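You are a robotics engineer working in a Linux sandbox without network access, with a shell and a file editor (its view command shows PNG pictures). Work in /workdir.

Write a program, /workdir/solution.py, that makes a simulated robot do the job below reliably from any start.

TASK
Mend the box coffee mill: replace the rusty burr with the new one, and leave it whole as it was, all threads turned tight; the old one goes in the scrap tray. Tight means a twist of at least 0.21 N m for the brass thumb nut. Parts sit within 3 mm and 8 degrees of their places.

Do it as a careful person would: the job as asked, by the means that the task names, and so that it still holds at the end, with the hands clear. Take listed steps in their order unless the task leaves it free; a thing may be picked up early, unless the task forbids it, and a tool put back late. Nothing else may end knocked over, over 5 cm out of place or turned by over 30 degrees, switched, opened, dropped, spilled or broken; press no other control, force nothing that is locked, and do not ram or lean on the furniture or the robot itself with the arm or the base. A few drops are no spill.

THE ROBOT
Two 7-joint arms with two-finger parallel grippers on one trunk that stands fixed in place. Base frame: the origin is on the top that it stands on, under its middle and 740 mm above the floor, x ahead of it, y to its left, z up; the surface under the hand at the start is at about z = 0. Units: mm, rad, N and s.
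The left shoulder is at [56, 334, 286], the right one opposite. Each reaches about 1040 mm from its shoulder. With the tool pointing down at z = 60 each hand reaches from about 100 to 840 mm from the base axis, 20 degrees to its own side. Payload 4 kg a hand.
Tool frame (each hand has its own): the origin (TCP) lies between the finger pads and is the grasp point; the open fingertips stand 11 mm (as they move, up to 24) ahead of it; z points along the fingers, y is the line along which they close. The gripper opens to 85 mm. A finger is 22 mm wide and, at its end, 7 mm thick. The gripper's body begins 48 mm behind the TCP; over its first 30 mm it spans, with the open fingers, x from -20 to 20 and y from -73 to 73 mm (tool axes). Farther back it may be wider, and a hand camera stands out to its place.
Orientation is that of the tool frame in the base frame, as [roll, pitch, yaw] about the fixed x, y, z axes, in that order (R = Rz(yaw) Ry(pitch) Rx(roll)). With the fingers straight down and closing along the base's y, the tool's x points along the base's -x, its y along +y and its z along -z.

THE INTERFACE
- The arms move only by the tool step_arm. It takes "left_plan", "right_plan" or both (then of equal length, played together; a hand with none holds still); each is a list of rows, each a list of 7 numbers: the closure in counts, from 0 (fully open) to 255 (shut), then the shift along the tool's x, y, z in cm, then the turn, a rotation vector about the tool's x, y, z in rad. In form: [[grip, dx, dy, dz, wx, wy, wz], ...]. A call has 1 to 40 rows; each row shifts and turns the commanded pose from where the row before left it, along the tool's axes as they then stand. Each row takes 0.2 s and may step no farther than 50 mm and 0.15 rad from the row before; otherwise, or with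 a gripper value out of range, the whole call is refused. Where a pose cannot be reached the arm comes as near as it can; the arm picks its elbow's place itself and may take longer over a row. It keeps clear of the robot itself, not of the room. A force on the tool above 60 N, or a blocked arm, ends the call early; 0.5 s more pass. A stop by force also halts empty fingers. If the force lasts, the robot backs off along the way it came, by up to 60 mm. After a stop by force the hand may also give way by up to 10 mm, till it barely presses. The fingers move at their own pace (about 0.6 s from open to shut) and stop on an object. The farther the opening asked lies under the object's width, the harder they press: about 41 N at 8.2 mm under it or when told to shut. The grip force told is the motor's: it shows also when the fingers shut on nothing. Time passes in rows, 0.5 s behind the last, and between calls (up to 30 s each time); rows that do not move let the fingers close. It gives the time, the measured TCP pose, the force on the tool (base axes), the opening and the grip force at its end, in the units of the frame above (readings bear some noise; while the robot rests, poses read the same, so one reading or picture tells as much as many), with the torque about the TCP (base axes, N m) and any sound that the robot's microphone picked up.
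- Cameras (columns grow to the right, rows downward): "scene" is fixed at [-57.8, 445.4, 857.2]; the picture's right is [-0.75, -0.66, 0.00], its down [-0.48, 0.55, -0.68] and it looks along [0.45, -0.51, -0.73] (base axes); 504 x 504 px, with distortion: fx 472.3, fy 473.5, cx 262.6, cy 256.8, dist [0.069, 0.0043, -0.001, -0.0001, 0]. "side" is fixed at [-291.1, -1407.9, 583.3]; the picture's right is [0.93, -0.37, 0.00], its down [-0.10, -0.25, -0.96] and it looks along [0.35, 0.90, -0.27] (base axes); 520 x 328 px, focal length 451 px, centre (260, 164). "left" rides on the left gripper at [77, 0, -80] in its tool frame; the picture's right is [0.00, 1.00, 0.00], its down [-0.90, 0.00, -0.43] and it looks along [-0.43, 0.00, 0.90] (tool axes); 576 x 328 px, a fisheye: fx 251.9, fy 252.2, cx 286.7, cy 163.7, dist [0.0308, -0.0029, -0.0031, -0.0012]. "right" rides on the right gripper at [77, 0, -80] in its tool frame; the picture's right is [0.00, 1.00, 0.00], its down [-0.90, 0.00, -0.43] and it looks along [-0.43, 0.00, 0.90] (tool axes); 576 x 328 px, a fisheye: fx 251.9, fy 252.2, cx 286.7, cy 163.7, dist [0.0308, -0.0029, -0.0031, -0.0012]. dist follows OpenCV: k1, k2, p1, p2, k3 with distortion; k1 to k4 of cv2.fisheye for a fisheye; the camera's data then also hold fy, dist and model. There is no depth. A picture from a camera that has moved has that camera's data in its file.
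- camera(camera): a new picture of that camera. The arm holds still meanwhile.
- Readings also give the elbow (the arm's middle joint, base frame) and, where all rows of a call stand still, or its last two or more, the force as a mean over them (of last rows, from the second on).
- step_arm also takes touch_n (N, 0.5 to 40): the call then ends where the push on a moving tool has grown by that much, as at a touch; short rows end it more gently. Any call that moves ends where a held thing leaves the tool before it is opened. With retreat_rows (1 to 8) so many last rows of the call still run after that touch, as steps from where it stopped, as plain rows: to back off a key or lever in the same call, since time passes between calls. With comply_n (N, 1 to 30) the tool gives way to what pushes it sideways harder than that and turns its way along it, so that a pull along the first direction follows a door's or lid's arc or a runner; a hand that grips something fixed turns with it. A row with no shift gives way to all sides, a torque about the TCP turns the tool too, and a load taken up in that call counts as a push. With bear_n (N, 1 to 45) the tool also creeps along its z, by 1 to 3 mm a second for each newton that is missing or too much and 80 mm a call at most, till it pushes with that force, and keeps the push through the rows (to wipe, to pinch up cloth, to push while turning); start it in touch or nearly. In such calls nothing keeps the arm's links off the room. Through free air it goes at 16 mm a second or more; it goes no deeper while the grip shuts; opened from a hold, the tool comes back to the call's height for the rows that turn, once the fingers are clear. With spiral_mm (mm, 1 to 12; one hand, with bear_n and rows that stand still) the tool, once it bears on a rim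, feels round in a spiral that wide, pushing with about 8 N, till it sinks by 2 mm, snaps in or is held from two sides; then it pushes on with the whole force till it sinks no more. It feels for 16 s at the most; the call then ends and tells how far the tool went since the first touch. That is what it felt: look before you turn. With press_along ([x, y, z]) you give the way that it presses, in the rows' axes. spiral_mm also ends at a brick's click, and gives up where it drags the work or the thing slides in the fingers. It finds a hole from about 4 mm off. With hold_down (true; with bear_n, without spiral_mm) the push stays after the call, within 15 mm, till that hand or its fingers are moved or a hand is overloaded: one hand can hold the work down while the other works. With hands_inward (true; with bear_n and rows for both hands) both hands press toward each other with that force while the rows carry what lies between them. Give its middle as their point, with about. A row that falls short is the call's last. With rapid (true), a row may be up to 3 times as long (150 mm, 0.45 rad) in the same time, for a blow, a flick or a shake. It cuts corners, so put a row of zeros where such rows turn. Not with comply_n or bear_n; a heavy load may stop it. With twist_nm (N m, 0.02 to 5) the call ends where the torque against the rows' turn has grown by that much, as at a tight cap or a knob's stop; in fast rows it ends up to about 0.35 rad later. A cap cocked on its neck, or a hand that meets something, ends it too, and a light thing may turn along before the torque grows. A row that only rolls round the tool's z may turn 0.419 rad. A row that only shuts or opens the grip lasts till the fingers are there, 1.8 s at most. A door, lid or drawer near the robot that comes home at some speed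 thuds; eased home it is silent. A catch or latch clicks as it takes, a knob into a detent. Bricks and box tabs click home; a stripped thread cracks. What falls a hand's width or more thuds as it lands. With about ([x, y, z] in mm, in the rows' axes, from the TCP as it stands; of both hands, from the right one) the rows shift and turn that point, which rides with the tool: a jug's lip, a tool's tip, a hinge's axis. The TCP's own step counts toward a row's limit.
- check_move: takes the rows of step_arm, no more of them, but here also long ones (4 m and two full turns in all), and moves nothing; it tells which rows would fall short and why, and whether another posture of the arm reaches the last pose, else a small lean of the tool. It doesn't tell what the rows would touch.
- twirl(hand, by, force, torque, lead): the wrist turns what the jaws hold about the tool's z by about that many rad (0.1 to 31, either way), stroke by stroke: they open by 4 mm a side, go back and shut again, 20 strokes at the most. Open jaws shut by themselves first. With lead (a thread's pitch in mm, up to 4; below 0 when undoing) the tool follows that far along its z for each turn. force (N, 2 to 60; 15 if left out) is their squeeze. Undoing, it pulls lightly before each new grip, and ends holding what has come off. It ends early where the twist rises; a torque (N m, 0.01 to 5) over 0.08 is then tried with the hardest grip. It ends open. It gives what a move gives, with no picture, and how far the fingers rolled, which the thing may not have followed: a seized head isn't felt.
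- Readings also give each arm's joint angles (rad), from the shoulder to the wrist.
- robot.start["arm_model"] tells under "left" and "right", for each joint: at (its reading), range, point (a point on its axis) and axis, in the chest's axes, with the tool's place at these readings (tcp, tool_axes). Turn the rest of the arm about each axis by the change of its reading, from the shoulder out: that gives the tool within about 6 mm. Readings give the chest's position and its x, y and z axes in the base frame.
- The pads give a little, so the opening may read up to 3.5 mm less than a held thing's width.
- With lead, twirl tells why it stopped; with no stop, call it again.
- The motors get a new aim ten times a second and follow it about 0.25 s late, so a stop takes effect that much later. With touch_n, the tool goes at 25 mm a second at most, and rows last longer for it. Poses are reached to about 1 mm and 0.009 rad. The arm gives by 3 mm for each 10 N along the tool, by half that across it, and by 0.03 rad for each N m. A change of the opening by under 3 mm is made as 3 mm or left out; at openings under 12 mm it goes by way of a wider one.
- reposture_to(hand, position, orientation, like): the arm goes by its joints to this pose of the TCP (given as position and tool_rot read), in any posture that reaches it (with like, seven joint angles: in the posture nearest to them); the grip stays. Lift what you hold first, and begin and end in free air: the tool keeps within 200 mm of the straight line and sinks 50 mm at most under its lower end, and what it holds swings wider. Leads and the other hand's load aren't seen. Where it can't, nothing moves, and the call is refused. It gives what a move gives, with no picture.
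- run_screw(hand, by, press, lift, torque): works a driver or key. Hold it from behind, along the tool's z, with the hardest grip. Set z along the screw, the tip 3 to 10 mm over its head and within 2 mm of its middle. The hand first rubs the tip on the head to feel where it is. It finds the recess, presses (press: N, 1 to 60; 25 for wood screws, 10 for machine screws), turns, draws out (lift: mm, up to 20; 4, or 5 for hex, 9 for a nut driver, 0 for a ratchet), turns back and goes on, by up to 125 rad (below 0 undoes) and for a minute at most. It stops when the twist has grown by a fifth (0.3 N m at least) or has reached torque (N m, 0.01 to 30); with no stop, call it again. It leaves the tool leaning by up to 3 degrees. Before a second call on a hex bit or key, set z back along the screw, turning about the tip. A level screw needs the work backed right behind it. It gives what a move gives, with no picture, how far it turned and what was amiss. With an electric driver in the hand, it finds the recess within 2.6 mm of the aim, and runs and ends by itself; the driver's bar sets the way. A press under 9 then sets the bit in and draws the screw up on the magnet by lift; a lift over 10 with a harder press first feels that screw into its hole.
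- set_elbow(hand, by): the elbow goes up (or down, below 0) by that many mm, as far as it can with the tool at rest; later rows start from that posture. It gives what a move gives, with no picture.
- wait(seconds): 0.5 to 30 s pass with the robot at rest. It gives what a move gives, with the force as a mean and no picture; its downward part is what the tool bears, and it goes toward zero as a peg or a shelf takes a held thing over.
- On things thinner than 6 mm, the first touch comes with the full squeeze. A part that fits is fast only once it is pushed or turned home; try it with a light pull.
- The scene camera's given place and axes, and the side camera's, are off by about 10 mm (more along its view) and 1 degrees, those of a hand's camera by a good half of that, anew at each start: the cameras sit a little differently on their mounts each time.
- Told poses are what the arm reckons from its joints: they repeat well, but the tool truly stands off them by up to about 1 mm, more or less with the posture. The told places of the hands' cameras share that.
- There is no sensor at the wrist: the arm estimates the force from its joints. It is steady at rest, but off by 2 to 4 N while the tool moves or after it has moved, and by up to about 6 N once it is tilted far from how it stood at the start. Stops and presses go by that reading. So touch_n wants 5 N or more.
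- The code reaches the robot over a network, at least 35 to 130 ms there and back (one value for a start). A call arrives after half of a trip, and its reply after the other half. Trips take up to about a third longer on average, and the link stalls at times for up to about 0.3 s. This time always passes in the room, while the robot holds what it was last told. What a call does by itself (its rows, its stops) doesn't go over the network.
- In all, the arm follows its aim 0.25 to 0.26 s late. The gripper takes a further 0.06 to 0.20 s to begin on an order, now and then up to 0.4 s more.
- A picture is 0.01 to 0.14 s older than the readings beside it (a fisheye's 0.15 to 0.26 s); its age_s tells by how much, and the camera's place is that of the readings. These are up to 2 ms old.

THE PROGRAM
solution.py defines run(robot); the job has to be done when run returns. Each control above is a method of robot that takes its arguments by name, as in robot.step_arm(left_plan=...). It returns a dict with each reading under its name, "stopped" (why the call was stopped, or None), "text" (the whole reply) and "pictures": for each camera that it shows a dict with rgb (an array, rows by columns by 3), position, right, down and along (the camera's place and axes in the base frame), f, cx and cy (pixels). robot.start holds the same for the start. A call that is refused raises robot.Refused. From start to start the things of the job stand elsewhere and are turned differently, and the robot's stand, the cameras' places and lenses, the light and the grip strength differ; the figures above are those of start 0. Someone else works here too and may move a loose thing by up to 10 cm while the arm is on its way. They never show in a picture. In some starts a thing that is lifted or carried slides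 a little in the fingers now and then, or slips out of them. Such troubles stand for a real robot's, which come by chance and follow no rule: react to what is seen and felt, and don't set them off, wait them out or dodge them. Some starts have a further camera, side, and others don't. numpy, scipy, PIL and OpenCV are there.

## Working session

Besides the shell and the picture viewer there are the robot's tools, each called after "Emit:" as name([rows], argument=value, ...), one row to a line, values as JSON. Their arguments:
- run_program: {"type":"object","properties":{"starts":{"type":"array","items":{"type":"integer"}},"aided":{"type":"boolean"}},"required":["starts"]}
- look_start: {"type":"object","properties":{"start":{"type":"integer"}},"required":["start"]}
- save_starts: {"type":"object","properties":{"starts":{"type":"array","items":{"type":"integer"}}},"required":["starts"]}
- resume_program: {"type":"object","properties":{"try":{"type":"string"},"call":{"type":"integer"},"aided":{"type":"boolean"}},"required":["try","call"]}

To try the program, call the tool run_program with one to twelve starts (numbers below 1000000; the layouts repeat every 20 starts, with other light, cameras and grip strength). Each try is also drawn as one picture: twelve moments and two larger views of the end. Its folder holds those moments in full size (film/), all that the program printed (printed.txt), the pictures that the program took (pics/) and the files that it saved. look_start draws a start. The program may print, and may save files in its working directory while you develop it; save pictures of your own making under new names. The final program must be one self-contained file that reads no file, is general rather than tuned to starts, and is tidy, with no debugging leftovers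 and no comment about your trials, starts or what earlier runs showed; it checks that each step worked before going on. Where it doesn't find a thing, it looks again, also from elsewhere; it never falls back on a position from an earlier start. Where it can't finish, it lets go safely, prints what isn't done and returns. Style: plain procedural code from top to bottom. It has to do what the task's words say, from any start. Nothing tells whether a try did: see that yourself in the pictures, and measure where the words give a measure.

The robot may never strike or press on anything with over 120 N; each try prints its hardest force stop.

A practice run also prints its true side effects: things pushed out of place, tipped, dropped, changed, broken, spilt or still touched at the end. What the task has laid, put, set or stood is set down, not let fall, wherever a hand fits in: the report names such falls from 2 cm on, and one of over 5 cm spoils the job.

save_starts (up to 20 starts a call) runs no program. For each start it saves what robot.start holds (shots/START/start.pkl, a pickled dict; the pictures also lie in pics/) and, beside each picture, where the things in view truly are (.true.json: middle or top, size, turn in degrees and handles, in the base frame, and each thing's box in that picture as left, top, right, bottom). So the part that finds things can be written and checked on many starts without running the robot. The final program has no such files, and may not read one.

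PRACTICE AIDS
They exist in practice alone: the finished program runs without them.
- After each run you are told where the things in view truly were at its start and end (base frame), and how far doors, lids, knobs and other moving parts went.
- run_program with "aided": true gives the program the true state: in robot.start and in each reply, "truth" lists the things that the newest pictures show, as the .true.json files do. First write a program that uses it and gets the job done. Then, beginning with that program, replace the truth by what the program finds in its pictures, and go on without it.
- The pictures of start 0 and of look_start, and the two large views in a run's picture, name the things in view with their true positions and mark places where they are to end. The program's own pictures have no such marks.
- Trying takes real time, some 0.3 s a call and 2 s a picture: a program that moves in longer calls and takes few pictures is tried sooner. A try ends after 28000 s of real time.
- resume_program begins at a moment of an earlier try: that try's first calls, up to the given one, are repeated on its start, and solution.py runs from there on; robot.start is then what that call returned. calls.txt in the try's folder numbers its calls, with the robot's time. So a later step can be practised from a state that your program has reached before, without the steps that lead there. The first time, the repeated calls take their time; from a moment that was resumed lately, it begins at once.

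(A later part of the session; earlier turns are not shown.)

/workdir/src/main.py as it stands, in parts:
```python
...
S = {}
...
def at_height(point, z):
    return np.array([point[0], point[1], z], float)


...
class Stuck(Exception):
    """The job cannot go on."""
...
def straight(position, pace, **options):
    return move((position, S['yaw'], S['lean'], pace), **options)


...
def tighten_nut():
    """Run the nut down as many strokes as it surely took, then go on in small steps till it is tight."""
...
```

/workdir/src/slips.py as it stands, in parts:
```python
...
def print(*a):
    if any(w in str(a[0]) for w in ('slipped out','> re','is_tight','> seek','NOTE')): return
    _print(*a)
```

View /tmp/a.png

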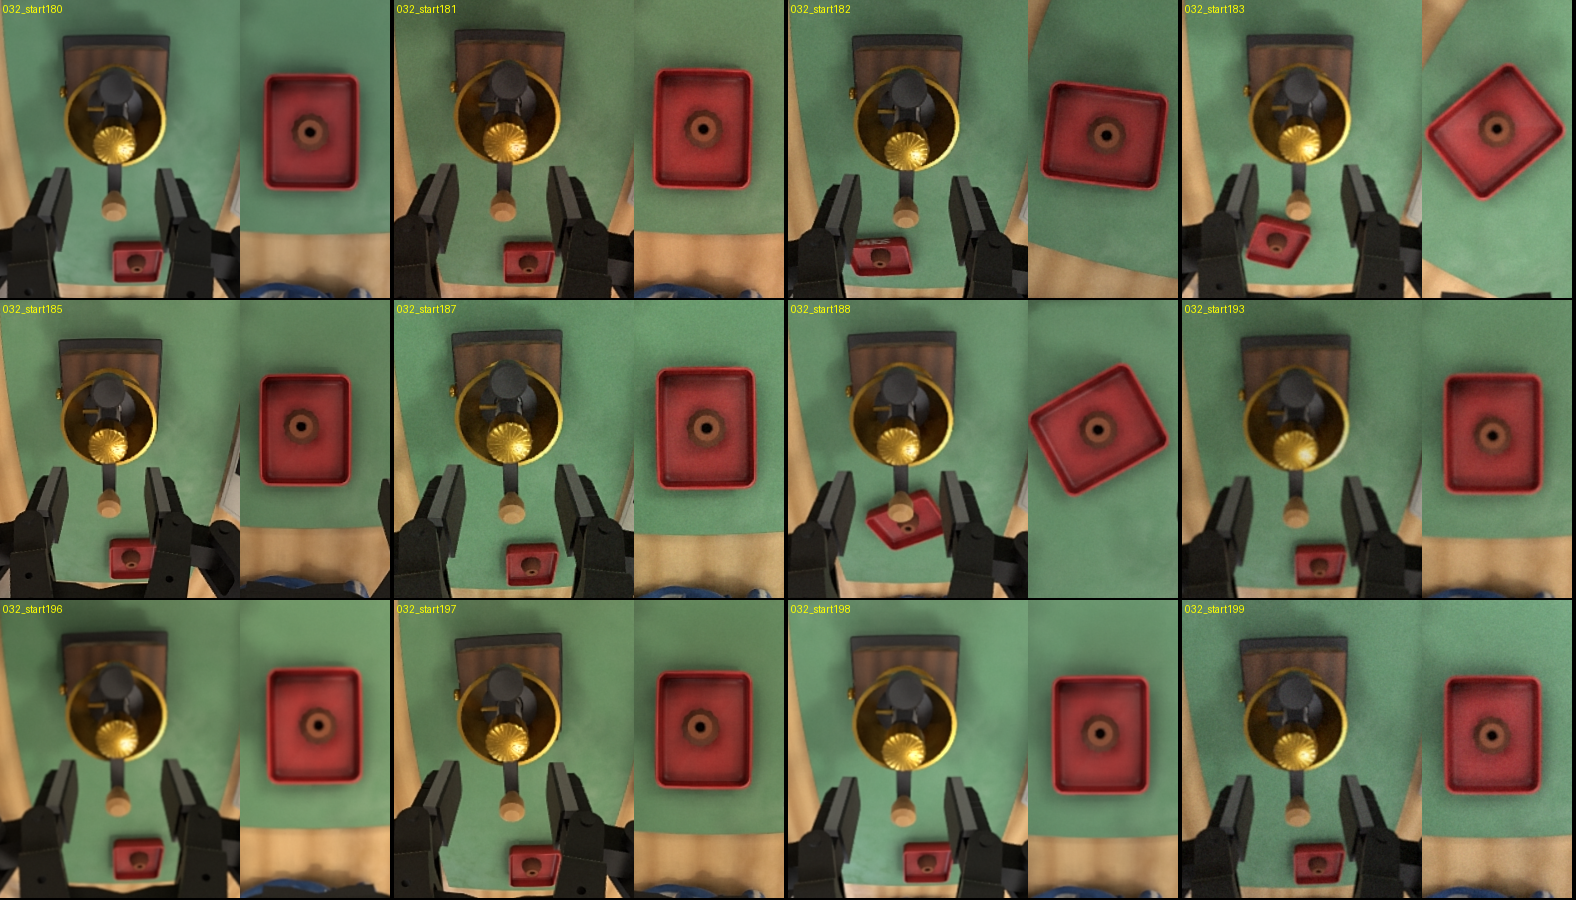

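View /workdir/runs/032_start199/film.png

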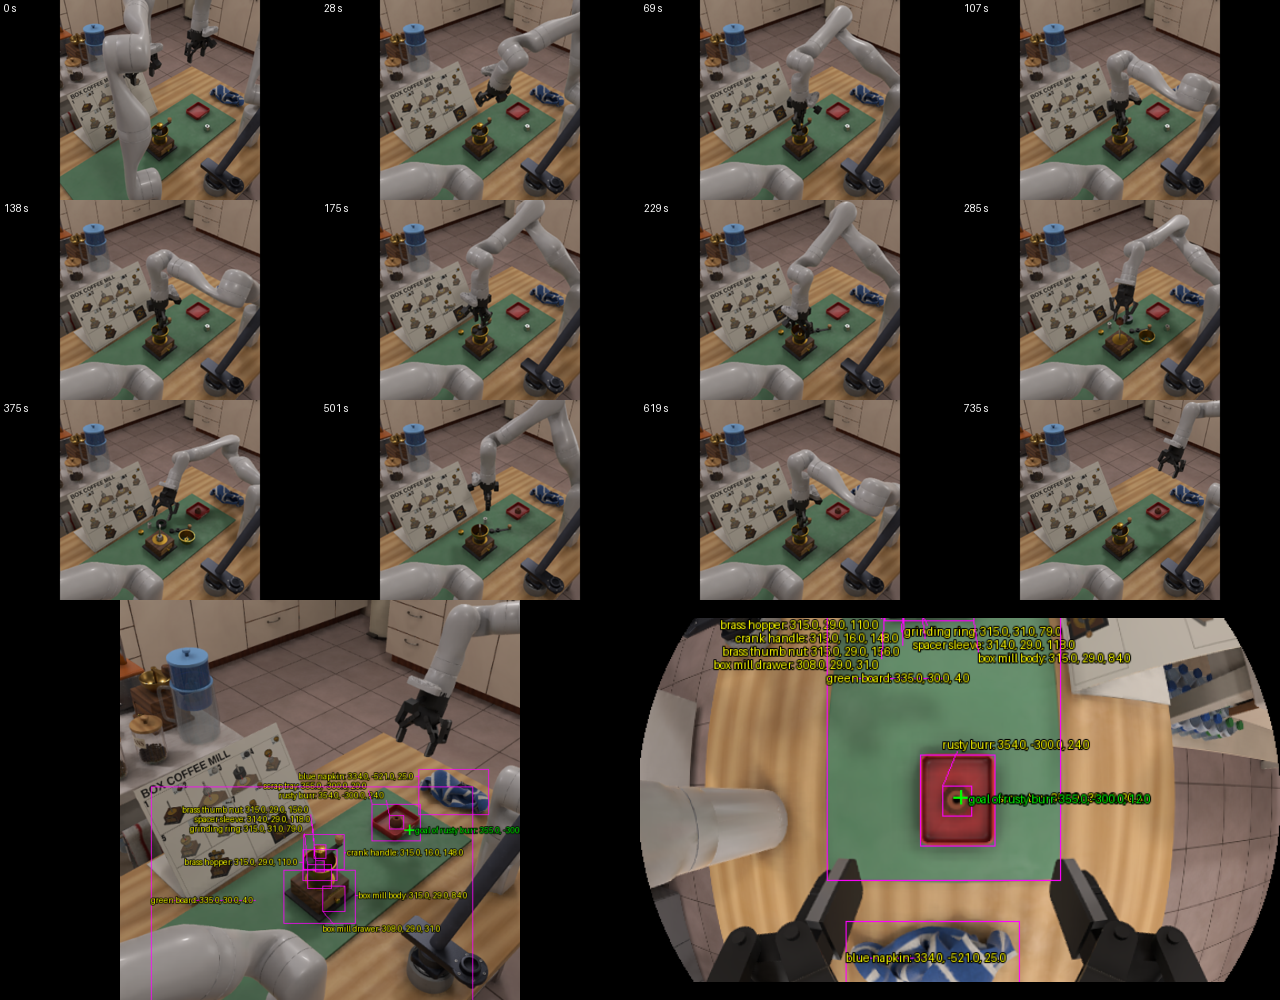

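```bash
cd /workdir && wc -l solution.py && python3 -m py_compile solution.py && echo compiled && ls && ls bak | tail -5 && cat build.sh && grep -n "open(\|pickle\|truth\|np.load\|imwrite\|\.save(" solution.py
```

```text
1798 solution.py
compiled
__pycache__
bak
build.sh
cg.py
crops.py
dry.py
dump.py
e.py
ed.py
loc.py
loc2.py
mont.py
pics
rlib.py
runs
shots
solution.py
src
start0
t1.py
t10.py
t11.py
t12.py
t13.py
t14.py
t15.py
t16.py
t17.py
t18.py
t19.py
t2.py
t20.py
t21.py
t22.py
t23.py
t24.py
t25.py
t26.py
t3.py
t4.py
t5.py
t6.py
t7.py
t8.py
t9.py
tab.py
tq.py
tr
vlib.py
xlib.py
src_027
src_028
src_029
src_030
src_032
#!/bin/bash
cd /workdir/src; cat p1_shapes.py p2_pictures.py p3_arm.py p4_find.py p4b_lost.py p5_job.py > main.py
if [ "$1" = final ]; then cp main.py ../solution.py; else cat main.py tail.py $1 > ../solution.py; fi
python -m pyflakes main.py 2>/dev/null; python -c "import ast;ast.parse(open('../solution.py').read())"; wc -l ../solution.py
```

```bash
cd /workdir && cat src/p5_job.py
```

```text
# ---------------------------------------------------------------- taking and putting parts

CLEAR = 50.0  # a lift that clears whatever lies on the board
OVER_BOARD = BOARD_TOP + CLEAR
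OVER_SHAFT = SHAFT_TOP + 16


def foot_offset(name):
    """Where a part's foot is in the tool frame when it is held as meant."""
    part = PARTS[name]
    return tool_axes(0, part['lean']).T @ [-part['back'], 0, -part['up']]


def wide(width):
    return min(width + 16, 85)


def easy_yaw(name):
    """The yaw at which the wrist has most room to take a part."""
    return -60 if PARTS[name]['lean'] else -90


def take_hold(name):
    (position, axes), pose = tool_pose(), S['at'].pop(name)
    S.update(held=name, held_width=S['read']['right_width'], grasp=(axes.T @ (pose[0] - position), axes.T @ pose[1]))
    if name in S['stack']:
        S['stack'].remove(name)


def seize(name, width, doubt=3):
    """Shut the fingers on a part. Tells whether they stopped at its width; if not, they open again."""
    opening = S['opening']
    if abs(set_opening(width - doubt - 6) - width) > doubt:
        set_opening(opening)
        return False
    take_hold(name)
    return True


def let_go():
    S['at'][S['held']], S['held'] = held_pose(), None
    set_opening(min(S['held_width'] + 9, 85))


def check_grasp(view):
    """Measure how the held part sits in the fingers. Tells whether it is upright and where it was gripped."""
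    shape, (position, axes), before = SHAPES[S['held']], tool_pose(), held_pose()
    sideways = axes[:, 1]
    freedom = np.array([[*0.7 * sideways, 0, 0, 0], [*1.5 * np.cross(sideways, UP), 0, 0, 0], [0, 0, 0, 0, 0, 3],
                        [0, 0, 1.5, 0, 0, 0], [0, 0, 0, *2 * sideways]])
    fits = [refine([view], shape, (before[0] - drop * UP, before[1]), freedom[:count], reaches=(5, 4, 3, 2, 1.5))
            for drop, count in ((0, 4), (0, 5), (4, 5), (8, 5))]
    doubts = np.array([0, 0.07, 0.09, 0.11]) * (1.8 if S['held'] == 'new burr' else 1)  # its bright teeth mislead
    scores = [likeness(view, shape, fit) - doubt for fit, doubt in zip(fits, doubts)]
    if max(scores) < 0.3:
        return False
    pose = fits[np.argmax(scores)]
    S['grasp'] = axes.T @ (pose[0] - position), axes.T @ pose[1]
    return tilt_of(pose) < 6 and apart(pose[0], before[0]) < 6


def carry(point, yaw, lean):
    travel(*tool_at(point, yaw, lean, S['grasp'][0]))


def lower(point, force):
    """Bring the held part's foot down to a point till it touches. Gives how far above the point it stopped."""
    for _ in range(3):
        before = held_pose()[0][2]
        straight(tool_at(point - 7 * UP, S['yaw'], S['lean'], S['grasp'][0])[0], 5, touch_n=force)
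        height = held_pose()[0][2]
        if height < point[2] + 2 or height > before - 1:
            break
    return height - point[2]


def has_room(station, margin):
    """Whether the held part and the hand keep a margin at this station, and the part can be taken up there again."""
    (position, yaw, lean), opening = station, wide(round(S['held_width']))
    tool = position, tool_axes(yaw, lean)
    part, hand = placed(held_pose(tool), OUTLINES[S['held']]), placed(tool, hand_points(opening))
    passed = [station, (position, yaw, 0)] if lean > 50 else [station]
    wanting_room = [foot for other, (foot, _) in S['at'].items() if other in ('new burr', 'ring', *S['astray'])]
    return (all(reachable(position + rise * UP, *angles) for _, *angles in passed for rise in (0, 170))
            and on_board(part, 25).all()
            and (margin < 10 or on_board(hand[hand[:, 2] < OVER_BOARD], -40).all())
            and all(np.linalg.norm(part - foot, axis=1).min() > 2.7 * margin for foot in wanting_room)
            and all(hand_room(place, opening, least=margin / 2) > margin / 2 for place in passed)
            and room_above(part) > margin
            and room_to_take(S['held'], held_pose(tool), 8) > 3)


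def free_spot(wanted, lean, avoid):
    """The (position, yaw, lean) that sets the held part on a place of the board with room, as near as may be."""
    name, near = S['held'], held_pose()[0]
    if name in ('nut', 'sleeve') and apart(near, S['at']['mill'][0]) < 70:
        near = near + [160, 0, 0]  # should they fall, these roll off the table, except toward the leaflet
    points = np.array([[x, y, BOARD_TOP] for x in np.arange(120, 700, 15) for y in np.arange(-400, 380, 15)])
    points = points[on_board(points, 30 + PARTS[name]['width'] / 2)]
    points = sorted(points, key=lambda point: apart(point, near) + 0.3 * point[1])
    for margin, point in product((29, 18, 6), points):
        if room(point[None] + 10 * UP) < min(margin + 10, 29) or any(apart(point, other) < 50 for other in avoid):
            continue
        for yaw in hand_yaws(point, wanted, 30)[:12 if lean > 50 or margin < 29 else 2]:
            axes = tool_axes(yaw, lean)
            lowest = (placed(S['grasp'], OUTLINES[name]) @ axes[2]).min()
            station = at_height(point - axes @ S['grasp'][0], BOARD_TOP - lowest), yaw, lean
            if has_room(station, margin):
                return station
    if lean > 50:  # a steeper hand needs less room
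        return free_spot(wanted, lean - 15, avoid)
    raise Stuck(f'there is no room to put the {name} down')


def touch_down(wanted, lean):
    """Bring the held part down on a free spot of the board, with the tool at about this yaw and this lean."""
    avoid, stops = list(S['shunned']), []
    for _ in range(5):
        position, yaw, lean = free_spot(wanted, lean, avoid)
        avoid.append(held_pose((position, tool_axes(yaw, lean)))[0])
        try:
            travel(position + CLEAR * UP, yaw, lean)
        except Stuck:
            continue
        stops.append(lower(avoid[-1], 6))
        if stops[-1] < 10 or any(abs(stops[-1] - stop) < 2 for stop in stops[:-1]):  # or else the part hangs lower
            return
        straight(position + CLEAR * UP, 15)
    raise Stuck(f"something is in the way wherever the {S['held']} is put down")


def put_down(wanted, lean):
    touch_down(wanted, lean)
    let_go()
    straight(S['aim'][0] + CLEAR * UP, 30)


def usual_yaw(name, pose, barred=()):
    """The yaw at which to take an upright part; the crank is taken along its arm."""
    part, (foot, axes) = PARTS[name], pose
    if name == 'crank':
        spin = heading(S['at']['mill'][1][:, 0]) + S['headings'][name] - heading(axes[:, 0])
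        yaws = sorted(hand_yaws(foot, heading(axes[:, 0]), 180), key=lambda yaw: abs(wrap(yaw + spin + 110)))
    else:
        yaws = hand_yaws(foot, easy_yaw(name))
    yaws = [yaw for yaw in yaws if all(abs(yaw - other) > 15 for other in barred)] or yaws
    return best_yaw(foot, yaws, part['lean'], foot_offset(name), wide(part['width']), name)


def room_to_take(name, pose, spare=0):
    """The hand's room for the usual grip on a part that stands here, if that is in reach with some to spare."""
    part, foot = PARTS[name], at_height(pose[0], floor_under(pose[0]))
    try:
        station = tool_at(foot, usual_yaw(name, (foot, pose[1])), part['lean'], foot_offset(name))
    except Stuck:
        return -np.inf
    if not reachable(station[0] + 60 * UP, *station[1:], slack=-spare):
        return -np.inf
    return hand_room(station, wide(part['width']), name)


def stands_free(name):
    """Whether a loose part stands upright on the floor, in reach and with room for the usual grip."""
    pose = S['at'][name]
    return tilt_of(pose) < 14 and pose[0][2] < floor_under(pose[0]) + 4.5 and room_to_take(name, pose) > 2


def hover(name, barred):
    """Bring the open hand over a part, ready to take it."""
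    part, (foot, axes) = PARTS[name], S['at'][name]
    height = max(OVER_SHAFT - 10, foot[2] + 30) if name in S['stack'] else OVER_BOARD
    S['opening'] = wide(part['width'])
    travel(*tool_at(at_height(foot, height), usual_yaw(name, (foot, axes), barred), part['lean'], foot_offset(name)))


def approach(name, barred):
    """Hover over a part and look, if need be from elsewhere too. Tells whether it stands just below the hand."""
    if name not in S['at'] or (name not in S['stack'] and not stands_free(name)):
        recover(name)
        return False
    foot, axes = S['at'][name]
    hover(name, barred)
    view = look()
    if name in S['stack'] and not check_mill(view):
        return False
    if not (check_on_shaft(view, name, axes) if name in S['stack'] else recognise(view, name, (foot, axes), 25)):
        recover(name)
        if apart(S['at'][name][0], foot) > 4:
            return False
        hover(name, barred)
    swing = wrap(heading(S['at'][name][1][:, 0]) - heading(axes[:, 0])) if name == 'crank' else 0
    return apart(S['at'][name][0], foot) < 8 and abs(swing) < 10


def descend(position):
    """Lower the open hand gently. Tells whether it got there."""
    for _ in range(3):
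        if straight(position, 5, touch_n=10) or tool_pose()[0][2] < position[2] + 2:
            break
    return tool_pose()[0][2] < position[2] + 3


def pick_up(name):
    """Take a part from the shaft or the board and lift it clear."""
    part, barred = PARTS[name], []
    for _ in range(12):
        if name == 'nut' and name in S['stack']:
            unscrew_nut()
            return
        if not approach(name, barred):
            continue
        (foot, axes), height, threaded = S['at'][name], S['aim'][0][2], name in S['stack']
        yaw = S['yaw'] + (wrap(heading(axes[:, 0]) - S['yaw'], 180) if name == 'crank' else 0)
        position = tool_at(foot, yaw, part['lean'], foot_offset(name))[0]
        move((at_height(position, height), yaw, part['lean'], 20))
        if descend(position) and seize(name, part['width']):
            if threaded:
                draw_off()
            else:
                straight(at_height(S['aim'][0], height), 12)
            return
        straight(at_height(S['aim'][0], height), 20)
        barred.append(yaw)
        if len(barred) % 2 == 0:
            recover(name)
    raise Stuck(f'the {name} could not be taken')


def draw_off():
    """Slide the held part up the shaft, stopping if it binds, so that the mill isn't dragged along."""
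    for _ in range(5):
        if straight(S['aim'][0] + (OVER_SHAFT - held_pose(S['aim'])[0][2]) * UP, 5, touch_n=12):
            return
    raise Stuck(f"the {S['held']} binds on the shaft")


def check_set_down(name):
    if not recognise(look(), name, S['at'][name], 15):
        recover(name)


def set_aside(name, wanted=None):
    put_down(S['yaw'] if wanted is None else wanted, PARTS[name]['lean'])
    check_set_down(name)
    return name not in S['stack']


def is_scrapped(name):
    middle = placed(S['at'][name], MIDDLES[name])
    return name == 'old burr' and in_tray(middle, 8) and middle[2] < TRAY_FLOOR + 19


def scrap(name):
    """Set the held part down in the middle of the tray."""
    lean = PARTS[name]['lean']
    for _ in range(4):
        middle = at_height(S['at']['tray'][0], TRAY_FLOOR)
        yaw = best_yaw(middle, hand_yaws(middle, easy_yaw(name)), lean, S['grasp'][0], PARTS[name]['width'] + 9)
        carry(at_height(middle, OVER_BOARD), yaw, lean)
        score, pose = search(look(), SHAPES['tray'], S['at']['tray'], 15, (0,), in_hand())
        if score < 0.3:
            seek(spot_tray, 'tray')
            continue
        S['at']['tray'] = at_height(pose[0], BOARD_TOP), pose[1]
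        if apart(pose[0], middle) < 6 and lower(middle, 6) < 10:
            let_go()
            straight(S['aim'][0] + CLEAR * UP, 30)
            check_set_down(name)
            return is_scrapped(name)
    raise Stuck(f'the {name} could not be set down in the tray')


def line_up(name, yaw):
    """Bring the held part up to the shaft and look at both. Tells whether the part sits well in the fingers."""
    lean = PARTS[name]['lean']
    aside = -60 * tool_axes(yaw, 0)[:, 0] if lean else 0  # from straight above, the part would hide the mill
    for _ in range(4):
        carry(at_height(S['at']['mill'][0] + aside, OVER_SHAFT), yaw, lean)
        view = look()
        if not check_grasp(view):
            return False
        if check_mill(view):
            return True
    raise Stuck('the mill does not stay in its place')


def spin_needed(name):
    """How far the hand has to turn to give the crank or the hopper the heading that it had on the mill."""
    if name not in S['headings']:
        return 0.0
    return wrap(heading(S['at']['mill'][1][:, 0]) + S['headings'][name] - heading(held_pose()[1][:, 0]))


def slide_on(name):
    """Lower the held part over the shaft onto its seat, let go and check how it sits."""
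    lean, seat = PARTS[name]['lean'], at_height(S['at']['mill'][0], PARTS[name]['seat'])
    if name in S['headings']:
        wanted = wrap(S['yaw'] + spin_needed(name) + 110) - 110
        yaws = hand_yaws(seat, wanted, 120 if name == 'hopper' else 360)
    else:
        yaws = hand_yaws(seat, easy_yaw(name))
    if not yaws:
        set_aside(name, 10)
        return False
    opening = wide(PARTS[name]['width'])
    if not check_grasp(look()) or not line_up(name, best_yaw(seat, yaws, lean, S['grasp'][0], opening)):
        set_aside(name)
        return False
    seat = at_height(S['at']['mill'][0], PARTS[name]['seat'])
    yaw = S['yaw'] + np.clip(wrap(spin_needed(name), 120), -15, 15)
    move(*[(*tool_at(at_height(seat, z), yaw, lean, S['grasp'][0]), 12) for z in (OVER_SHAFT, SHAFT_TOP + 8)])
    for force in (8, 10, 14):
        short = lower(seat, force)
        if short < 5:
            break
        if short + seat[2] > SHAFT_TOP - 8:
            send([STILL] * 2, bear_n=8, spiral_mm=5, press_along=list(map(float, S['aim'][1].T @ -UP)))
            seat = at_height(held_pose()[0], seat[2])
    else:
        draw_off()
        set_aside(name)
        return False
    if name == 'ring':  # it has play round the burr
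        straight(S['aim'][0] + at_height(seat - held_pose()[0], 0), 5, touch_n=10)
    let_go()
    S['stack'].append(name)
    straight(S['aim'][0] + (OVER_SHAFT + 2 - seat[2]) * UP, 30)
    view = look()
    if not (check_mill(view) and check_on_shaft(view, name, S['at'][name][1])):
        recover(name)
    return name in S['stack'] and apart(S['at'][name][0], S['at']['mill'][0]) < 2.2


def bring(name, put):
    """Take a part and put it somewhere, again if it slips out or doesn't end up right."""
    for attempt in range(8):
        try:
            if S['held'] != name:
                pick_up(name)
            if put(name):
                return
            if attempt % 2 and not S['held']:
                recover(name)
        except Slipped:
            print(f'The {name} slipped out of the fingers.')
            recover(name)
            if is_scrapped(name) or (put is set_aside and name not in S['stack']):
                return
    raise Stuck(f'the {name} could not be brought to its place')


# ---------------------------------------------------------------- righting a part that has fallen

def on_shaft(name):
    """Whether the shaft passes through a part's bore."""
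    bore = placed(S['at'][name], 7 * UP)
    return apart(bore, S['at']['mill'][0]) < 9 and tilt_of(S['at'][name]) < 35 and 60 < bore[2] < SHAFT_TOP + 5


def holds(name):
    """Ways to hold a part: its point between the pads, its width there, and whether that is by its ends."""
    if name == 'crank':
        return [(np.array([0, 0, 8]), 22, False), (np.array([63.7, 0, 22]), 20, False)][:1 if on_shaft(name) else 2]
    if name == 'hopper':
        return [(np.array([0, 0, 31]), 79, False)]
    return [(MIDDLES[name], PARTS[name]['width'] - 1, False), (MIDDLES[name], round(2 * MIDDLES[name][2]), True)]


def righting_lean(name, grasp, width):
    """The lean at which to set down a part so held, and its fault: the tilt left and the hand in the way."""
    leans = np.arange(-30, 71, 5)
    ups = np.stack([np.sin(np.radians(leans)), 0 * leans, -np.cos(np.radians(leans))])
    upright = grasp[1][:, 2] @ ups
    tilts = np.degrees(np.arccos(np.clip(abs(upright) if name == 'sleeve' else upright, -1, 1)))
    drops = (placed(grasp, OUTLINES[name]) @ ups).min(axis=0) - (hand_points(width) @ ups).min(axis=0)
    faults = tilts + 0.05 * abs(leans) + 8 * np.maximum(drops - 2, 0)
    return int(leans[faults.argmin()]), faults.min()


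def rescue_grips(name):
    """The grips on a part however it lies, as (fault, (position, yaw, lean), width), the best first."""
    (foot, axes), grips = S['at'][name], []
    for point, width, by_ends in holds(name):
        point = foot + axes @ point
        for yaw in hand_yaws(point, -90):
            slant = np.degrees(np.arcsin(min(abs(tool_axes(yaw, 0)[:, 1] @ axes[:, 2]), 1)))
            slant = 90 - slant if by_ends else slant
            asides = (0, -5, 5, -9, 9, -13, 13) if abs(axes[2, 2]) < 0.6 and not by_ends else (0, -5, 5, -9, 9)
            for lean, aside, depth in product(range(-30, 61, 15), asides, (11, 7, 4)) if slant < 45 else ():
                station, tool = tool_at(point, yaw, lean, [aside, 0, fingertip(width) - depth]), tool_axes(yaw, lean)
                if (hand_points(width) @ tool[2]).min() + station[0][2] > floor_under(point) + 1.5:
                    fault = righting_lean(name, (tool.T @ (foot - station[0]), tool.T @ axes), width)[1]
                    fault += slant + 4 * max(slant - 20, 0)
                    fault += 0.2 * aside ** 2 + 0.4 * (11 - depth) ** 2 + 0.1 * abs(lean) + 0.02 * abs(yaw + 90)
                    grips.append((fault, station, width))
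    return sorted(grips, key=lambda grip: grip[0])


def choose_grip(name, least, barred):
    """The station, width and opening of the best grip that is in reach, has that much room and hasn't failed before."""
    lowest, best, pose = np.inf, None, S['at'][name]
    if not on_shaft(name) and room_above(placed(pose, OUTLINES[name]) + 10 * UP, name) < -2.5:
        return None
    for fault, station, width in rescue_grips(name):
        position, yaw, lean = station
        fault += 40 * sum(np.linalg.norm(position - tried[0]) < 8 and abs(yaw - tried[1]) + abs(lean - tried[2]) < 20
                          for tried in barred)
        if fault >= lowest or not approachable(*station):
            continue
        for opening in (min(width + 6, 85), min(width + 14, 85)):
            gap = hand_room(station, opening, name, least=least)
            if gap < least:
                break
            hand = placed((position, tool_axes(yaw, lean)), hand_points(opening))
            total = fault + 8 * max(4 - gap, 0) + 8 * (opening < width + 8)
            if total < lowest and distance(SHAPES[name], pose, hand).min() > 0:
                lowest, best = total, (station, width, opening)
    return best


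def stand_up(name, width):
    """Set the held part down upright. If that takes a new hold, the open fingers keep it from rolling off."""
    lean = righting_lean(name, S['grasp'], width)[0]
    touch_down(S['yaw'], lean)
    middle, half_way = placed(held_pose(), MIDDLES[name]), lean > 50 and 60 < tilt_of(held_pose()) < 120
    let_go()
    if half_way and name != 'crank':
        offset = [0, 0, fingertip(width) - 7]
        arc = (4, 50), (4, 20), (0, -10)
        move(*[(*tool_at(middle + rise * UP, S['yaw'], lean, offset), 5) for rise, lean in arc])
        if seize(name, width, 6):
            straight(S['aim'][0] + CLEAR * UP, 12)
            put_down(S['yaw'], righting_lean(name, S['grasp'], width)[0])
            return
    straight(S['aim'][0] + CLEAR * UP, 15)


def rescue(name, least, barred):
    """Take a part however it lies and stand it on a free spot. Tells whether there was a grip to try."""
    pose, threaded, grip = S['at'][name], on_shaft(name), choose_grip(name, least, barred)
    if grip is None:
        return False
    (position, yaw, lean), width, S['opening'] = grip
    barred.append(grip[0])
    travel(position + CLEAR * UP, yaw, lean)
    if descend(position) and seize(name, width, 6):
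        if threaded:
            bore, upright = placed(pose, 7 * UP), righting_lean(name, S['grasp'], width)[0]
            offset = tool_axes(yaw, lean).T @ (bore - position)
            move((*tool_at(at_height(S['at']['mill'][0], bore[2]), yaw, upright, offset), 5), touch_n=12)
        lifted = S['aim'][0] + (OVER_SHAFT + 5 - pose[0][2] if threaded else CLEAR) * UP
        if any(straight(lifted, 5, touch_n=10) for _ in range(3)):
            stand_up(name, width)
        else:
            straight(position, 5, touch_n=6)
            let_go()
    return True


def in_the_way(name):
    """The part without which the hand would get at a stray one: the top one on the mill, or a loose one nearby."""
    known, foot = S['at'], S['at'][name][0]
    for group in [S['stack'][1:]] + [[other] for other in loose_parts()]:
        if group and 30 * (group[0] not in S['stack']) <= apart(known[group[0]][0], foot) < 160:
            S['at'] = {other: pose for other, pose in known.items() if other not in group}
            grip, S['at'] = choose_grip(name, 1.0, []), known
            if grip:
                return group[-1]
    return None


def free_stray(name, barred):
    """Do the next thing that helps to stand a stray part on a free spot: take it, or clear the way to it."""
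    foot = S['at'][name][0]
    S['shunned'].append(foot)
    if rescue(name, 1.0, barred):
        return
    other = in_the_way(name)
    if other:
        inside = other == 'hopper' and apart(foot, S['at'][other][0]) < 35
        S['shunned'].append(S['at'][other][0])
        bring(other, set_aside)
        S['at'][name] = S['at'][other if inside else name]
        return
    for _ in range(3):
        if rescue(name, 1.0, barred) or rescue(name, -0.8, barred):
            return
        S['far_edge'] = min(S['far_edge'] + 6, S['board_edge'] + 15)  # the hand feels its way along the leaflet
    raise Stuck(f'the hand cannot get at the {name}')


def recover(name):
    """Find a part that has gone astray and stand it up on the board, moving and putting back what is in the way."""
    stack, barred = [part for part in S['stack'] if part != name], []
    S['astray'].append(name)
    for _ in range(12):
        position = S['aim'][0]
        straight(at_height(position, max(position[2], 215 if apart(position, S['at']['mill'][0]) < 120 else 90)), 20)
        hunt(name)
        if name in S['stack'] or is_scrapped(name):
            break
        if stands_free(name):
            S['at'][name] = standing(S['at'][name])
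            break
        try:
            free_stray(name, barred)
        except Slipped:
            print(f'The {name} slipped out of the fingers.')
    else:
        raise Stuck(f'the {name} could not be stood up')
    S['shunned'], S['far_edge'] = [], S['board_edge']
    S['astray'].remove(name)
    if 'new burr' in stack:
        for part in stack[len(S['stack']):]:
            bring(part, slide_on)


# ---------------------------------------------------------------- the thumb nut

PITCH = 1.2
STROKE = 5.6  # rad
TIGHT = 0.21  # N m


def at_nut(height, yaw):
    return tool_at(at_height(S['at']['mill'][0], height), yaw, 0, foot_offset('nut'))


def grip_nut():
    if abs(set_opening(PARTS['nut']['width'] - 9) - PARTS['nut']['width']) > 3:
        raise Stuck('the nut is not between the fingers')


def new_grip(height, yaw):
    """Ease off, open, roll back to the start of a stroke and grip the nut again at this height."""
    move((*at_nut(height, S['yaw']), 10), touch_n=30)
    set_opening(PARTS['nut']['width'] + 10)
    roll(np.radians(S['yaw'] - yaw))
    trim_aim()
    move((*at_nut(height, yaw), 10))
    grip_nut()


def bear(depth):
    """Aim deeper by so many mm, or higher below 0. Gives how far the hand rose."""
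    before = tool_pose()[0][2]
    send([[0, 0, depth / 10, 0, 0, 0]])
    return tool_pose()[0][2] - before


def unscrew_nut():
    """Turn the nut off stroke by stroke under a light pull, and end holding it."""
    S['first_yaw'] = heading(S['at']['mill'][0] - SHOULDER) - 30 - np.degrees(STROKE)
    S['opening'], height = wide(PARTS['nut']['width']), S['seats']['nut']
    for _ in range(4):
        travel(*at_nut(OVER_SHAFT + 4, S['first_yaw']))
        if check_mill(look()):
            break
    move((*at_nut(height, S['first_yaw']), 5), touch_n=10)
    grip_nut()
    for stroke in range(14):
        before, tight = tool_pose()[0][2], height == PARTS['nut']['seat']
        bear(3.5 if tight else -3.5)  # bearing down keeps the mill from turning along
        roll(-STROKE)
        height += PITCH * STROKE / (2 * np.pi)
        loose = not tight and (tool_pose()[0][2] > before + 2.2 or S['read']['right_contact_force'][2] > -3.5)
        if loose and tool_pose()[0][2] + bear(-3) > before + 3.8:
            if 'strokes' not in S:
                S['strokes'], S['seats']['nut'] = stroke, height
            S['at']['nut'] = tool_pose()[0] - PARTS['nut']['up'] * UP, np.eye(3)
            take_hold('nut')
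            return
        new_grip(height, S['first_yaw'])
    raise Stuck('the nut does not come off')


def start_nut(name):
    """Set the held nut on the shaft and turn it by a stroke. Tells whether its thread has taken."""
    last_yaw = S['first_yaw'] + np.degrees(STROKE)
    if not check_grasp(look()) or not line_up(name, -90):
        set_aside(name)
        return False
    roll(np.radians(S['yaw'] - last_yaw))
    middle = S['at']['mill'][0]
    move((*tool_at(at_height(middle, SHAFT_TOP + 5), last_yaw, 0, S['grasp'][0]), 10))
    if lower(at_height(middle, S['seats'][name]), 6) > 3:
        send([STILL] * 2, bear_n=8, spiral_mm=4)
    bear(2.2)
    roll(STROKE, twist_nm=0.7)
    if bear(S['aim'][0][2] - tool_pose()[0][2] - 3.5) > 1.5:
        draw_off()
        roll(np.radians(S['yaw'] + 90))
        return False
    S['at'][name], S['held'] = held_pose(), None
    S['stack'].append(name)
    return True


def is_tight(twists, stroke_done):
    """Whether the twist stands well over what was read while the nut ran free, or stays over it as the pads slip."""
    over = np.array(twists) - np.median(twists[:16])
    slipping = stroke_done and np.mean(over[-8:]) > 0.8 * TIGHT and max(over[-16:]) > 1.4 * TIGHT
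    return min(over[-2:]) > 2 * TIGHT or slipping


def tighten_nut():
    """Run the nut down as many strokes as it surely took, then go on in small steps till it is tight."""
    last_yaw, twists = S['first_yaw'] + np.degrees(STROKE), []
    for stroke in range(1, S['strokes'] + 4):
        new_grip(max(S['seats']['nut'] - stroke * PITCH * STROKE / (2 * np.pi), PARTS['nut']['seat']), last_yaw)
        twists.append(S['read']['right_torque'][2])
        if stroke < S['strokes'] and roll(STROKE, twist_nm=0.5):
            continue
        bear(4)  # bearing down keeps the mill from turning along
        while S['yaw'] > S['first_yaw'] + 5 and not is_tight(twists, False):
            roll(0.2 if max(twists[-3:]) < np.median(twists) + 0.15 else 0.1)
            twists.append(S['read']['right_torque'][2])
        if is_tight(twists, True):
            S['seats']['nut'] = PARTS['nut']['seat']
            set_opening(wide(PARTS['nut']['width']))
            straight(at_height(S['aim'][0], 225), 20)
            return
    raise Stuck('the nut does not get tight')


# ---------------------------------------------------------------- the job

def final_check():
    """Look the mill and the tray over, and name what is not as it should be."""
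    travel(at_height(S['at']['mill'][0], 225), -90, 0)
    view = look()
    check_mill(view)
    amiss = [name for name in ('nut', 'crank', 'hopper') if not check_on_shaft(view, name, S['at'][name][1])]
    view = look_down_on(S['at']['tray'][0], 260, -90)
    if not spot_tray(view):
        seek(spot_tray, 'tray')
        view = look_down_on(S['at']['tray'][0], 260, -90)
    if not recognise(view, 'old burr', S['at']['tray'], 35):
        hunt('old burr')
    if not is_scrapped('old burr'):
        amiss.append('old burr')
    if amiss:
        raise Stuck('not seen in place at the end: ' + ', '.join(amiss))


def withdraw():
    """Put down whatever is still held, if need be on the first thing under it, open the hand and lift it clear."""
    try:
        if S['held']:
            try:
                put_down(S['yaw'], S['lean'])
            except Stuck:
                straight(at_height(AHEAD, max(S['aim'][0][2], 230)), 20, touch_n=10)
                straight(at_height(S['aim'][0], 0), 5, touch_n=6)
    except Slipped:
        print('A part slipped out of the fingers as it was being put down.')
    S['held'] = None
    set_opening(wide(S['read']['right_width']))
    straight(at_height(S['aim'][0], max(S['aim'][0][2], 260)), 25)


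def run(robot):
    S.update(robot=robot, read=robot.start, mount=np.zeros(6), at={}, held=None, opening=85, fixes=0, headings={},
             astray=[], shunned=[], seats={name: part['seat'] for name, part in PARTS.items()},
             stack=['old burr', 'ring', 'hopper', 'sleeve', 'crank', 'nut'], far_edge=440)
    S['aim'] = tool_pose()
    S.update(yaw=wrap(heading(S['aim'][1][:, 1]) - 90), lean=0.0)
    step = 'finding the things'
    try:
        park_left_arm()
        untwist()
        survey()
        step = 'taking the mill apart'
        while len(S['stack']) > 1:
            bring(S['stack'][-1], set_aside)
        step = 'scrapping the old burr'
        bring('old burr', scrap)
        step = 'putting the mill together with the new burr'
        for name in ('new burr', 'ring', 'hopper', 'sleeve', 'crank'):
            bring(name, slide_on)
        step = 'tightening the nut'
        bring('nut', start_nut)
        tighten_nut()
        step = 'the last look'
        final_check()
        print('The mill is mended and the old burr lies in the scrap tray.')
    except (Stuck, Slipped, robot.Refused) as trouble:
        print(f'Not done, from {step} on: {trouble}')
    withdraw()
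```

```bash
cd /workdir && python3 - <<'E'
p='src/p5_job.py'
s=open(p).read()
def rep(a,b):
    global s
    assert s.count(a)==1,(a,s.count(a))
    s=s.replace(a,b)
rep('''    """Run the nut down as many strokes as it surely took, then go on in small steps till it is tight."""''',
    '''    """Run the nut down as many strokes as it surely took, then go on in small steps till tight. Gives the twist."""''')
rep('''            straight(at_height(S['aim'][0], 225), 20)
            return
    raise Stuck('the nut does not get tight')''','''            straight(at_height(S['aim'][0], 225), 20)
            return max(twists[-16:]) - np.median(twists[:16])
    raise Stuck('the nut does not get tight')''')
rep('''        tighten_nut()
        step''','''        twist = tighten_nut()
        step''')
rep('''        print('The mill is mended and the old burr lies in the scrap tray.')''',
    '''        print(f'The mill is mended, its nut turned tight with {twist:.2f} N m, and the old burr is in the scrap tray.')''')
open(p,'w').write(s)
E
./build.sh final; diff <(cat bak/src_032/main.py) solution.py; awk 'length>120' solution.py | wc -l; ls runs/032 | head -20; ls runs/032/* | head -30; cat src/tail.py | head -80; cat src/slips.py
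```

```text
1798 ../solution.py
1716c1716
<     """Run the nut down as many strokes as it surely took, then go on in small steps till it is tight."""
---
>     """Run the nut down as many strokes as it surely took, then go on in small steps till tight. Gives the twist."""
1731c1731
<             return
---
>             return max(twists[-16:]) - np.median(twists[:16])
1792c1792
<         tighten_nut()
---
>         twist = tighten_nut()
1795c1795
<         print('The mill is mended and the old burr lies in the scrap tray.')
---
>         print(f'The mill is mended, its nut turned tight with {twist:.2f} N m, and the old burr is in the scrap tray.')
0


# ================= DEBUG TAIL =================
import pickle, time, traceback, functools
np.set_printoptions(precision=1, suppress=True, linewidth=200)
TRUE={'mill':'box mill body','tray':'scrap tray','old burr':'rusty burr','new burr':'new burr','ring':'grinding ring','hopper':'brass hopper','sleeve':'spacer sleeve','crank':'crank handle','nut':'brass thumb nut'}
LOG=[]; TEXT=[]; T={}; STACK=[]; T0=time.time()
def note(*a, loud=False):
    line='[%.0f|%d] '%(S['read']['clock'],len(LOG)-1)+' '.join(str(np.round(x,2)) if isinstance(x,(float,np.floating)) else str(x) for x in a); TEXT.append(line)
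    if loud: print(line[:170])
def true_foot(n):
    t=T.get(TRUE[n])
    if t is None: return None
    c=np.array(t['centre'],float); c[2]-=t['size'][2]/2
    if n=='crank': c-=14*turn('z',t['yaw'])[:,0]
    return c
def err(n,pose):
    t=T.get(TRUE[n])
    if t is None or pose is None: return '' if pose is None else '%s tilt %.0f h %.0f'%(pose[0],tilt_of(pose),heading(pose[1][:,0]))
    return 'err %s tilt %.0f/%.0f h %.0f/%.0f'%(pose[0]-true_foot(n),tilt_of(pose),t['tilt'],heading(pose[1][:,0]),t['yaw'])
def look():
    r=S['robot'].camera(camera='right'); pic=r['pictures']['right']
    now={t['name']:t for t in r.get('truth') or []}; T.update(now)
    LOG.append(dict(tag='/'.join(STACK[-2:]),cam='right',pic=pic,pose=tool_pose(),width=S['read']['right_width'],truth=now,clock=S['read']['clock'],
        state=pickle.loads(pickle.dumps({k:v for k,v in S.items() if k not in('robot','read','overviews')}))))
    return make_view(pic,tool_pose(),S['read']['right_width'])
def traced(name,after=None,loud=False):
    f=globals()[name]
    @functools.wraps(f)
    def g(*a,**k):
        label=name+' '+' '.join(x for x in a if isinstance(x,str)); STACK.append(label) if after is None else None
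        if after is None: note('>',label,loud=loud)
        try: r=f(*a,**k)
        finally:
            if after is None: STACK.pop()
        if after:
            x=after(r,*a)
            if len(x): note(label,*x,loud=name=='is_tight')
        elif r is not None: note('<',label,len(r) if isinstance(r,list) else r)
        return r
    globals()[name]=g
for n in ('survey','unscrew_nut','approach','pick_up','set_aside','scrap','slide_on','line_up','start_nut','tighten_nut','final_check'): traced(n)
for n in ('recover','rescue','seek'): traced(n,loud=True)
for n in ('hunt','untwist','look_round','touch_down','stand_up'): traced(n)
traced('recognise',lambda r,v,n,*a:(r,likeness(v,SHAPES[n],S['at'][n],things(n)) if r else '',err(n,S['at'].get(n))))
traced('fit_anyhow',lambda r,v,n,p,*a:(p,r[0],r[1],placed(r[2],MIDDLES[n]) if r[2] else '','tilt %.0f h %.0f'%(tilt_of(r[2]),heading(r[2][1][:,2])) if r[2] else '','true',[T.get(TRUE[n],{}).get(k) for k in ('centre','tilt')]))
traced('choose_grip',lambda r,n,l,b:(l,None if r is None else (r[0][0],int(r[0][1]),*r[0][2:],*r[1:])))
traced('changes',lambda r,v,b:(np.array(r)[:6,:2].round().tolist() if r else [],))
traced('in_the_way',lambda r,n:(r,))
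traced('descend',lambda r,p:(r,tool_pose()[0]-p,S['read']['right_contact_force']))
traced('is_tight',lambda r,t,d:(r,np.round(np.array(t)*100).astype(int).tolist()) if d else ())
traced('check_mill',lambda r,v:(r,likeness(v,stack_shape(),S['at']['mill'],in_hand()),err('mill',S['at']['mill'])))
traced('check_on_shaft',lambda r,v,n,*a:(r,likeness(v,SHAPES[n],S['at'][n],things(n)) if n in S['at'] else '',err(n,S['at'].get(n))))
traced('check_grasp',lambda r,v:(r,likeness(v,SHAPES[S['held']],held_pose()),'off',tool_pose()[1]@(S['grasp'][0]-foot_offset(S['held'])),err(S['held'],held_pose())))
traced('calibrate',lambda r,v:(r,S['mount'][:3],np.degrees(S['mount'][3:])*10,err('mill',S['at']['mill'])))
traced('spot_tray',lambda r,v:(r,err('tray',S['at'].get('tray'))))
traced('strangers',lambda r,v:(np.array(r)[:6,:2].round().tolist() if r else [],))
traced('lower',lambda r,p,f:(r,S['read']['right_contact_force'],'xy',(held_pose()[0]-p)[:2]))
traced('seize',lambda r,n,*a:(r,S['read']['right_width'],S['read']['right_finger_force'],S['read']['right_contact_force'],'yaw',round(S['yaw'])))
traced('bear',lambda r,d:(d,r,S['read']['right_contact_force']))
traced('roll',lambda r,a:(a,r,'z',tool_pose()[0][2]-31,S['read']['right_contact_force'],S['read']['right_torque'],S['read']['right_joint angles'][6]))
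traced('free_spot',lambda r,*a:(r[0],r[1]))
traced('travel',lambda r,p,y,l:(p,round(y),round(l),'J',np.array(S['read']['right_joint angles'])))
_send=send
def send(rows,**k):
    try: return _send(rows,**k)
    finally:
        r=S['read']; notes=[l for l in r['text'].split('\n') if not l.startswith(('left','right_','chest','clock','right joints')) and 'changed by as much' not in l]
        if notes: note('NOTE',notes,r['right_position'],r['right_width'],r['right_contact_force'],loud='torque grew' not in str(notes) and sum('NOTE' in t for t in TEXT)<6)
_run=run
def run(robot):
    T.update({t['name']:t for t in robot.start.get('truth') or []})
    try: _run(robot)
    except Exception: traceback.print_exc(); TEXT.append(traceback.format_exc())
    finally:
        note('end real %.0f'%(time.time()-T0),loud=True)
        pickle.dump(LOG,open('log.pkl','wb')); open('trace.txt','w').write('\n'.join(TEXT)+'\n')

# ======== practice harness: let parts fall while they are carried, to exercise the recovery
MENU=[('out','nut')]*4+[('in','nut')]*4+[('out','crank')]*2+[('in','crank')]*3+[('off','crank')]*3+[('out','old burr')]*2+[('in','new burr')]*2+[('off','old burr'),('out','sleeve'),('in','ring'),('in','hopper')]
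COUNT=3; SEED=2
RNG={}
_send2=send
def send(rows,**k):
    n=S['held']
    if 'r' not in RNG:
        rng=RNG['r']=np.random.default_rng(int(abs(sum(S['robot'].start['left_position']))*10)+SEED)
        RNG['todo']=[MENU[i] for i in rng.choice(len(MENU),COUNT,replace=False)]; note('TODO',RNG['todo'],loud=True)
    rng=RNG['r']
    if n and 'mill' in S['at'] and 'recover' not in ' '.join(STACK):
        (p,a),rs=S['aim'],[]; z0=p[2]
        r0=apart(held_pose((p,a))[0],S['at']['mill'][0])
        for row in rows:
            p,a=p+a@row[:3]*10,a@Rotation.from_rotvec(row[3:]).as_matrix(); rs.append(apart(held_pose((p,a))[0],S['at']['mill'][0]))
        way=('off' if r0<10 and p[2]>z0+25 else None) if k else 'out' if r0<10 and rs[-1]>85 else 'in' if r0>85 and rs[-1]<65 else None
        if (way,n) in RNG['todo']:
            RNG['todo'].remove((way,n)); want=rng.uniform(5,130)
            i=int(rng.uniform(0.4,1)*(len(rows)-2)) if way=='off' else max(int(np.argmin(abs(np.array(rs)-want)))-1,0)
            c=int(round((85.2-S['opening'])*3)); o=int(max(0,round((85.2-S['held_width']-25)*3)))
            plan=[[c if j<i else o,*map(float,row)] for j,row in enumerate(rows[:i+3])]
            S['read']=S['robot'].step_arm(right_plan=plan)
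            S['aim'],S['fixes']=tool_pose(),0
            S['yaw']+=wrap(heading(S['aim'][1][:,1])-90-S['yaw']); S['lean']=np.degrees(np.arctan2(S['aim'][1][2,0],-S['aim'][1][2,2]))
            S['at'][n],S['held']=held_pose(),None; S['opening']=85
            S['robot'].wait(seconds=2)
            for t in S['robot'].camera(camera='scene').get('truth') or []:
                if t['name']==TRUE[n]: T[t['name']]=t; note('FELL',n,way,'r %.0f'%want,np.array(t['centre'])-at_height(S['at']['mill'][0],0),'tilt',t['tilt'],loud=True); raise Slipped()
            note('FELL',n,way,'r %.0f'%want,'unseen',loud=True)
            raise Slipped()
    return _send2(rows,**k)
_print=print
def print(*a):
    if any(w in str(a[0]) for w in ('slipped out','> re','is_tight','> seek','NOTE')): return
    _print(*a)ls: cannot access 'runs/032': No such file or directory
ls: cannot access 'runs/032/*': No such file or directory
```

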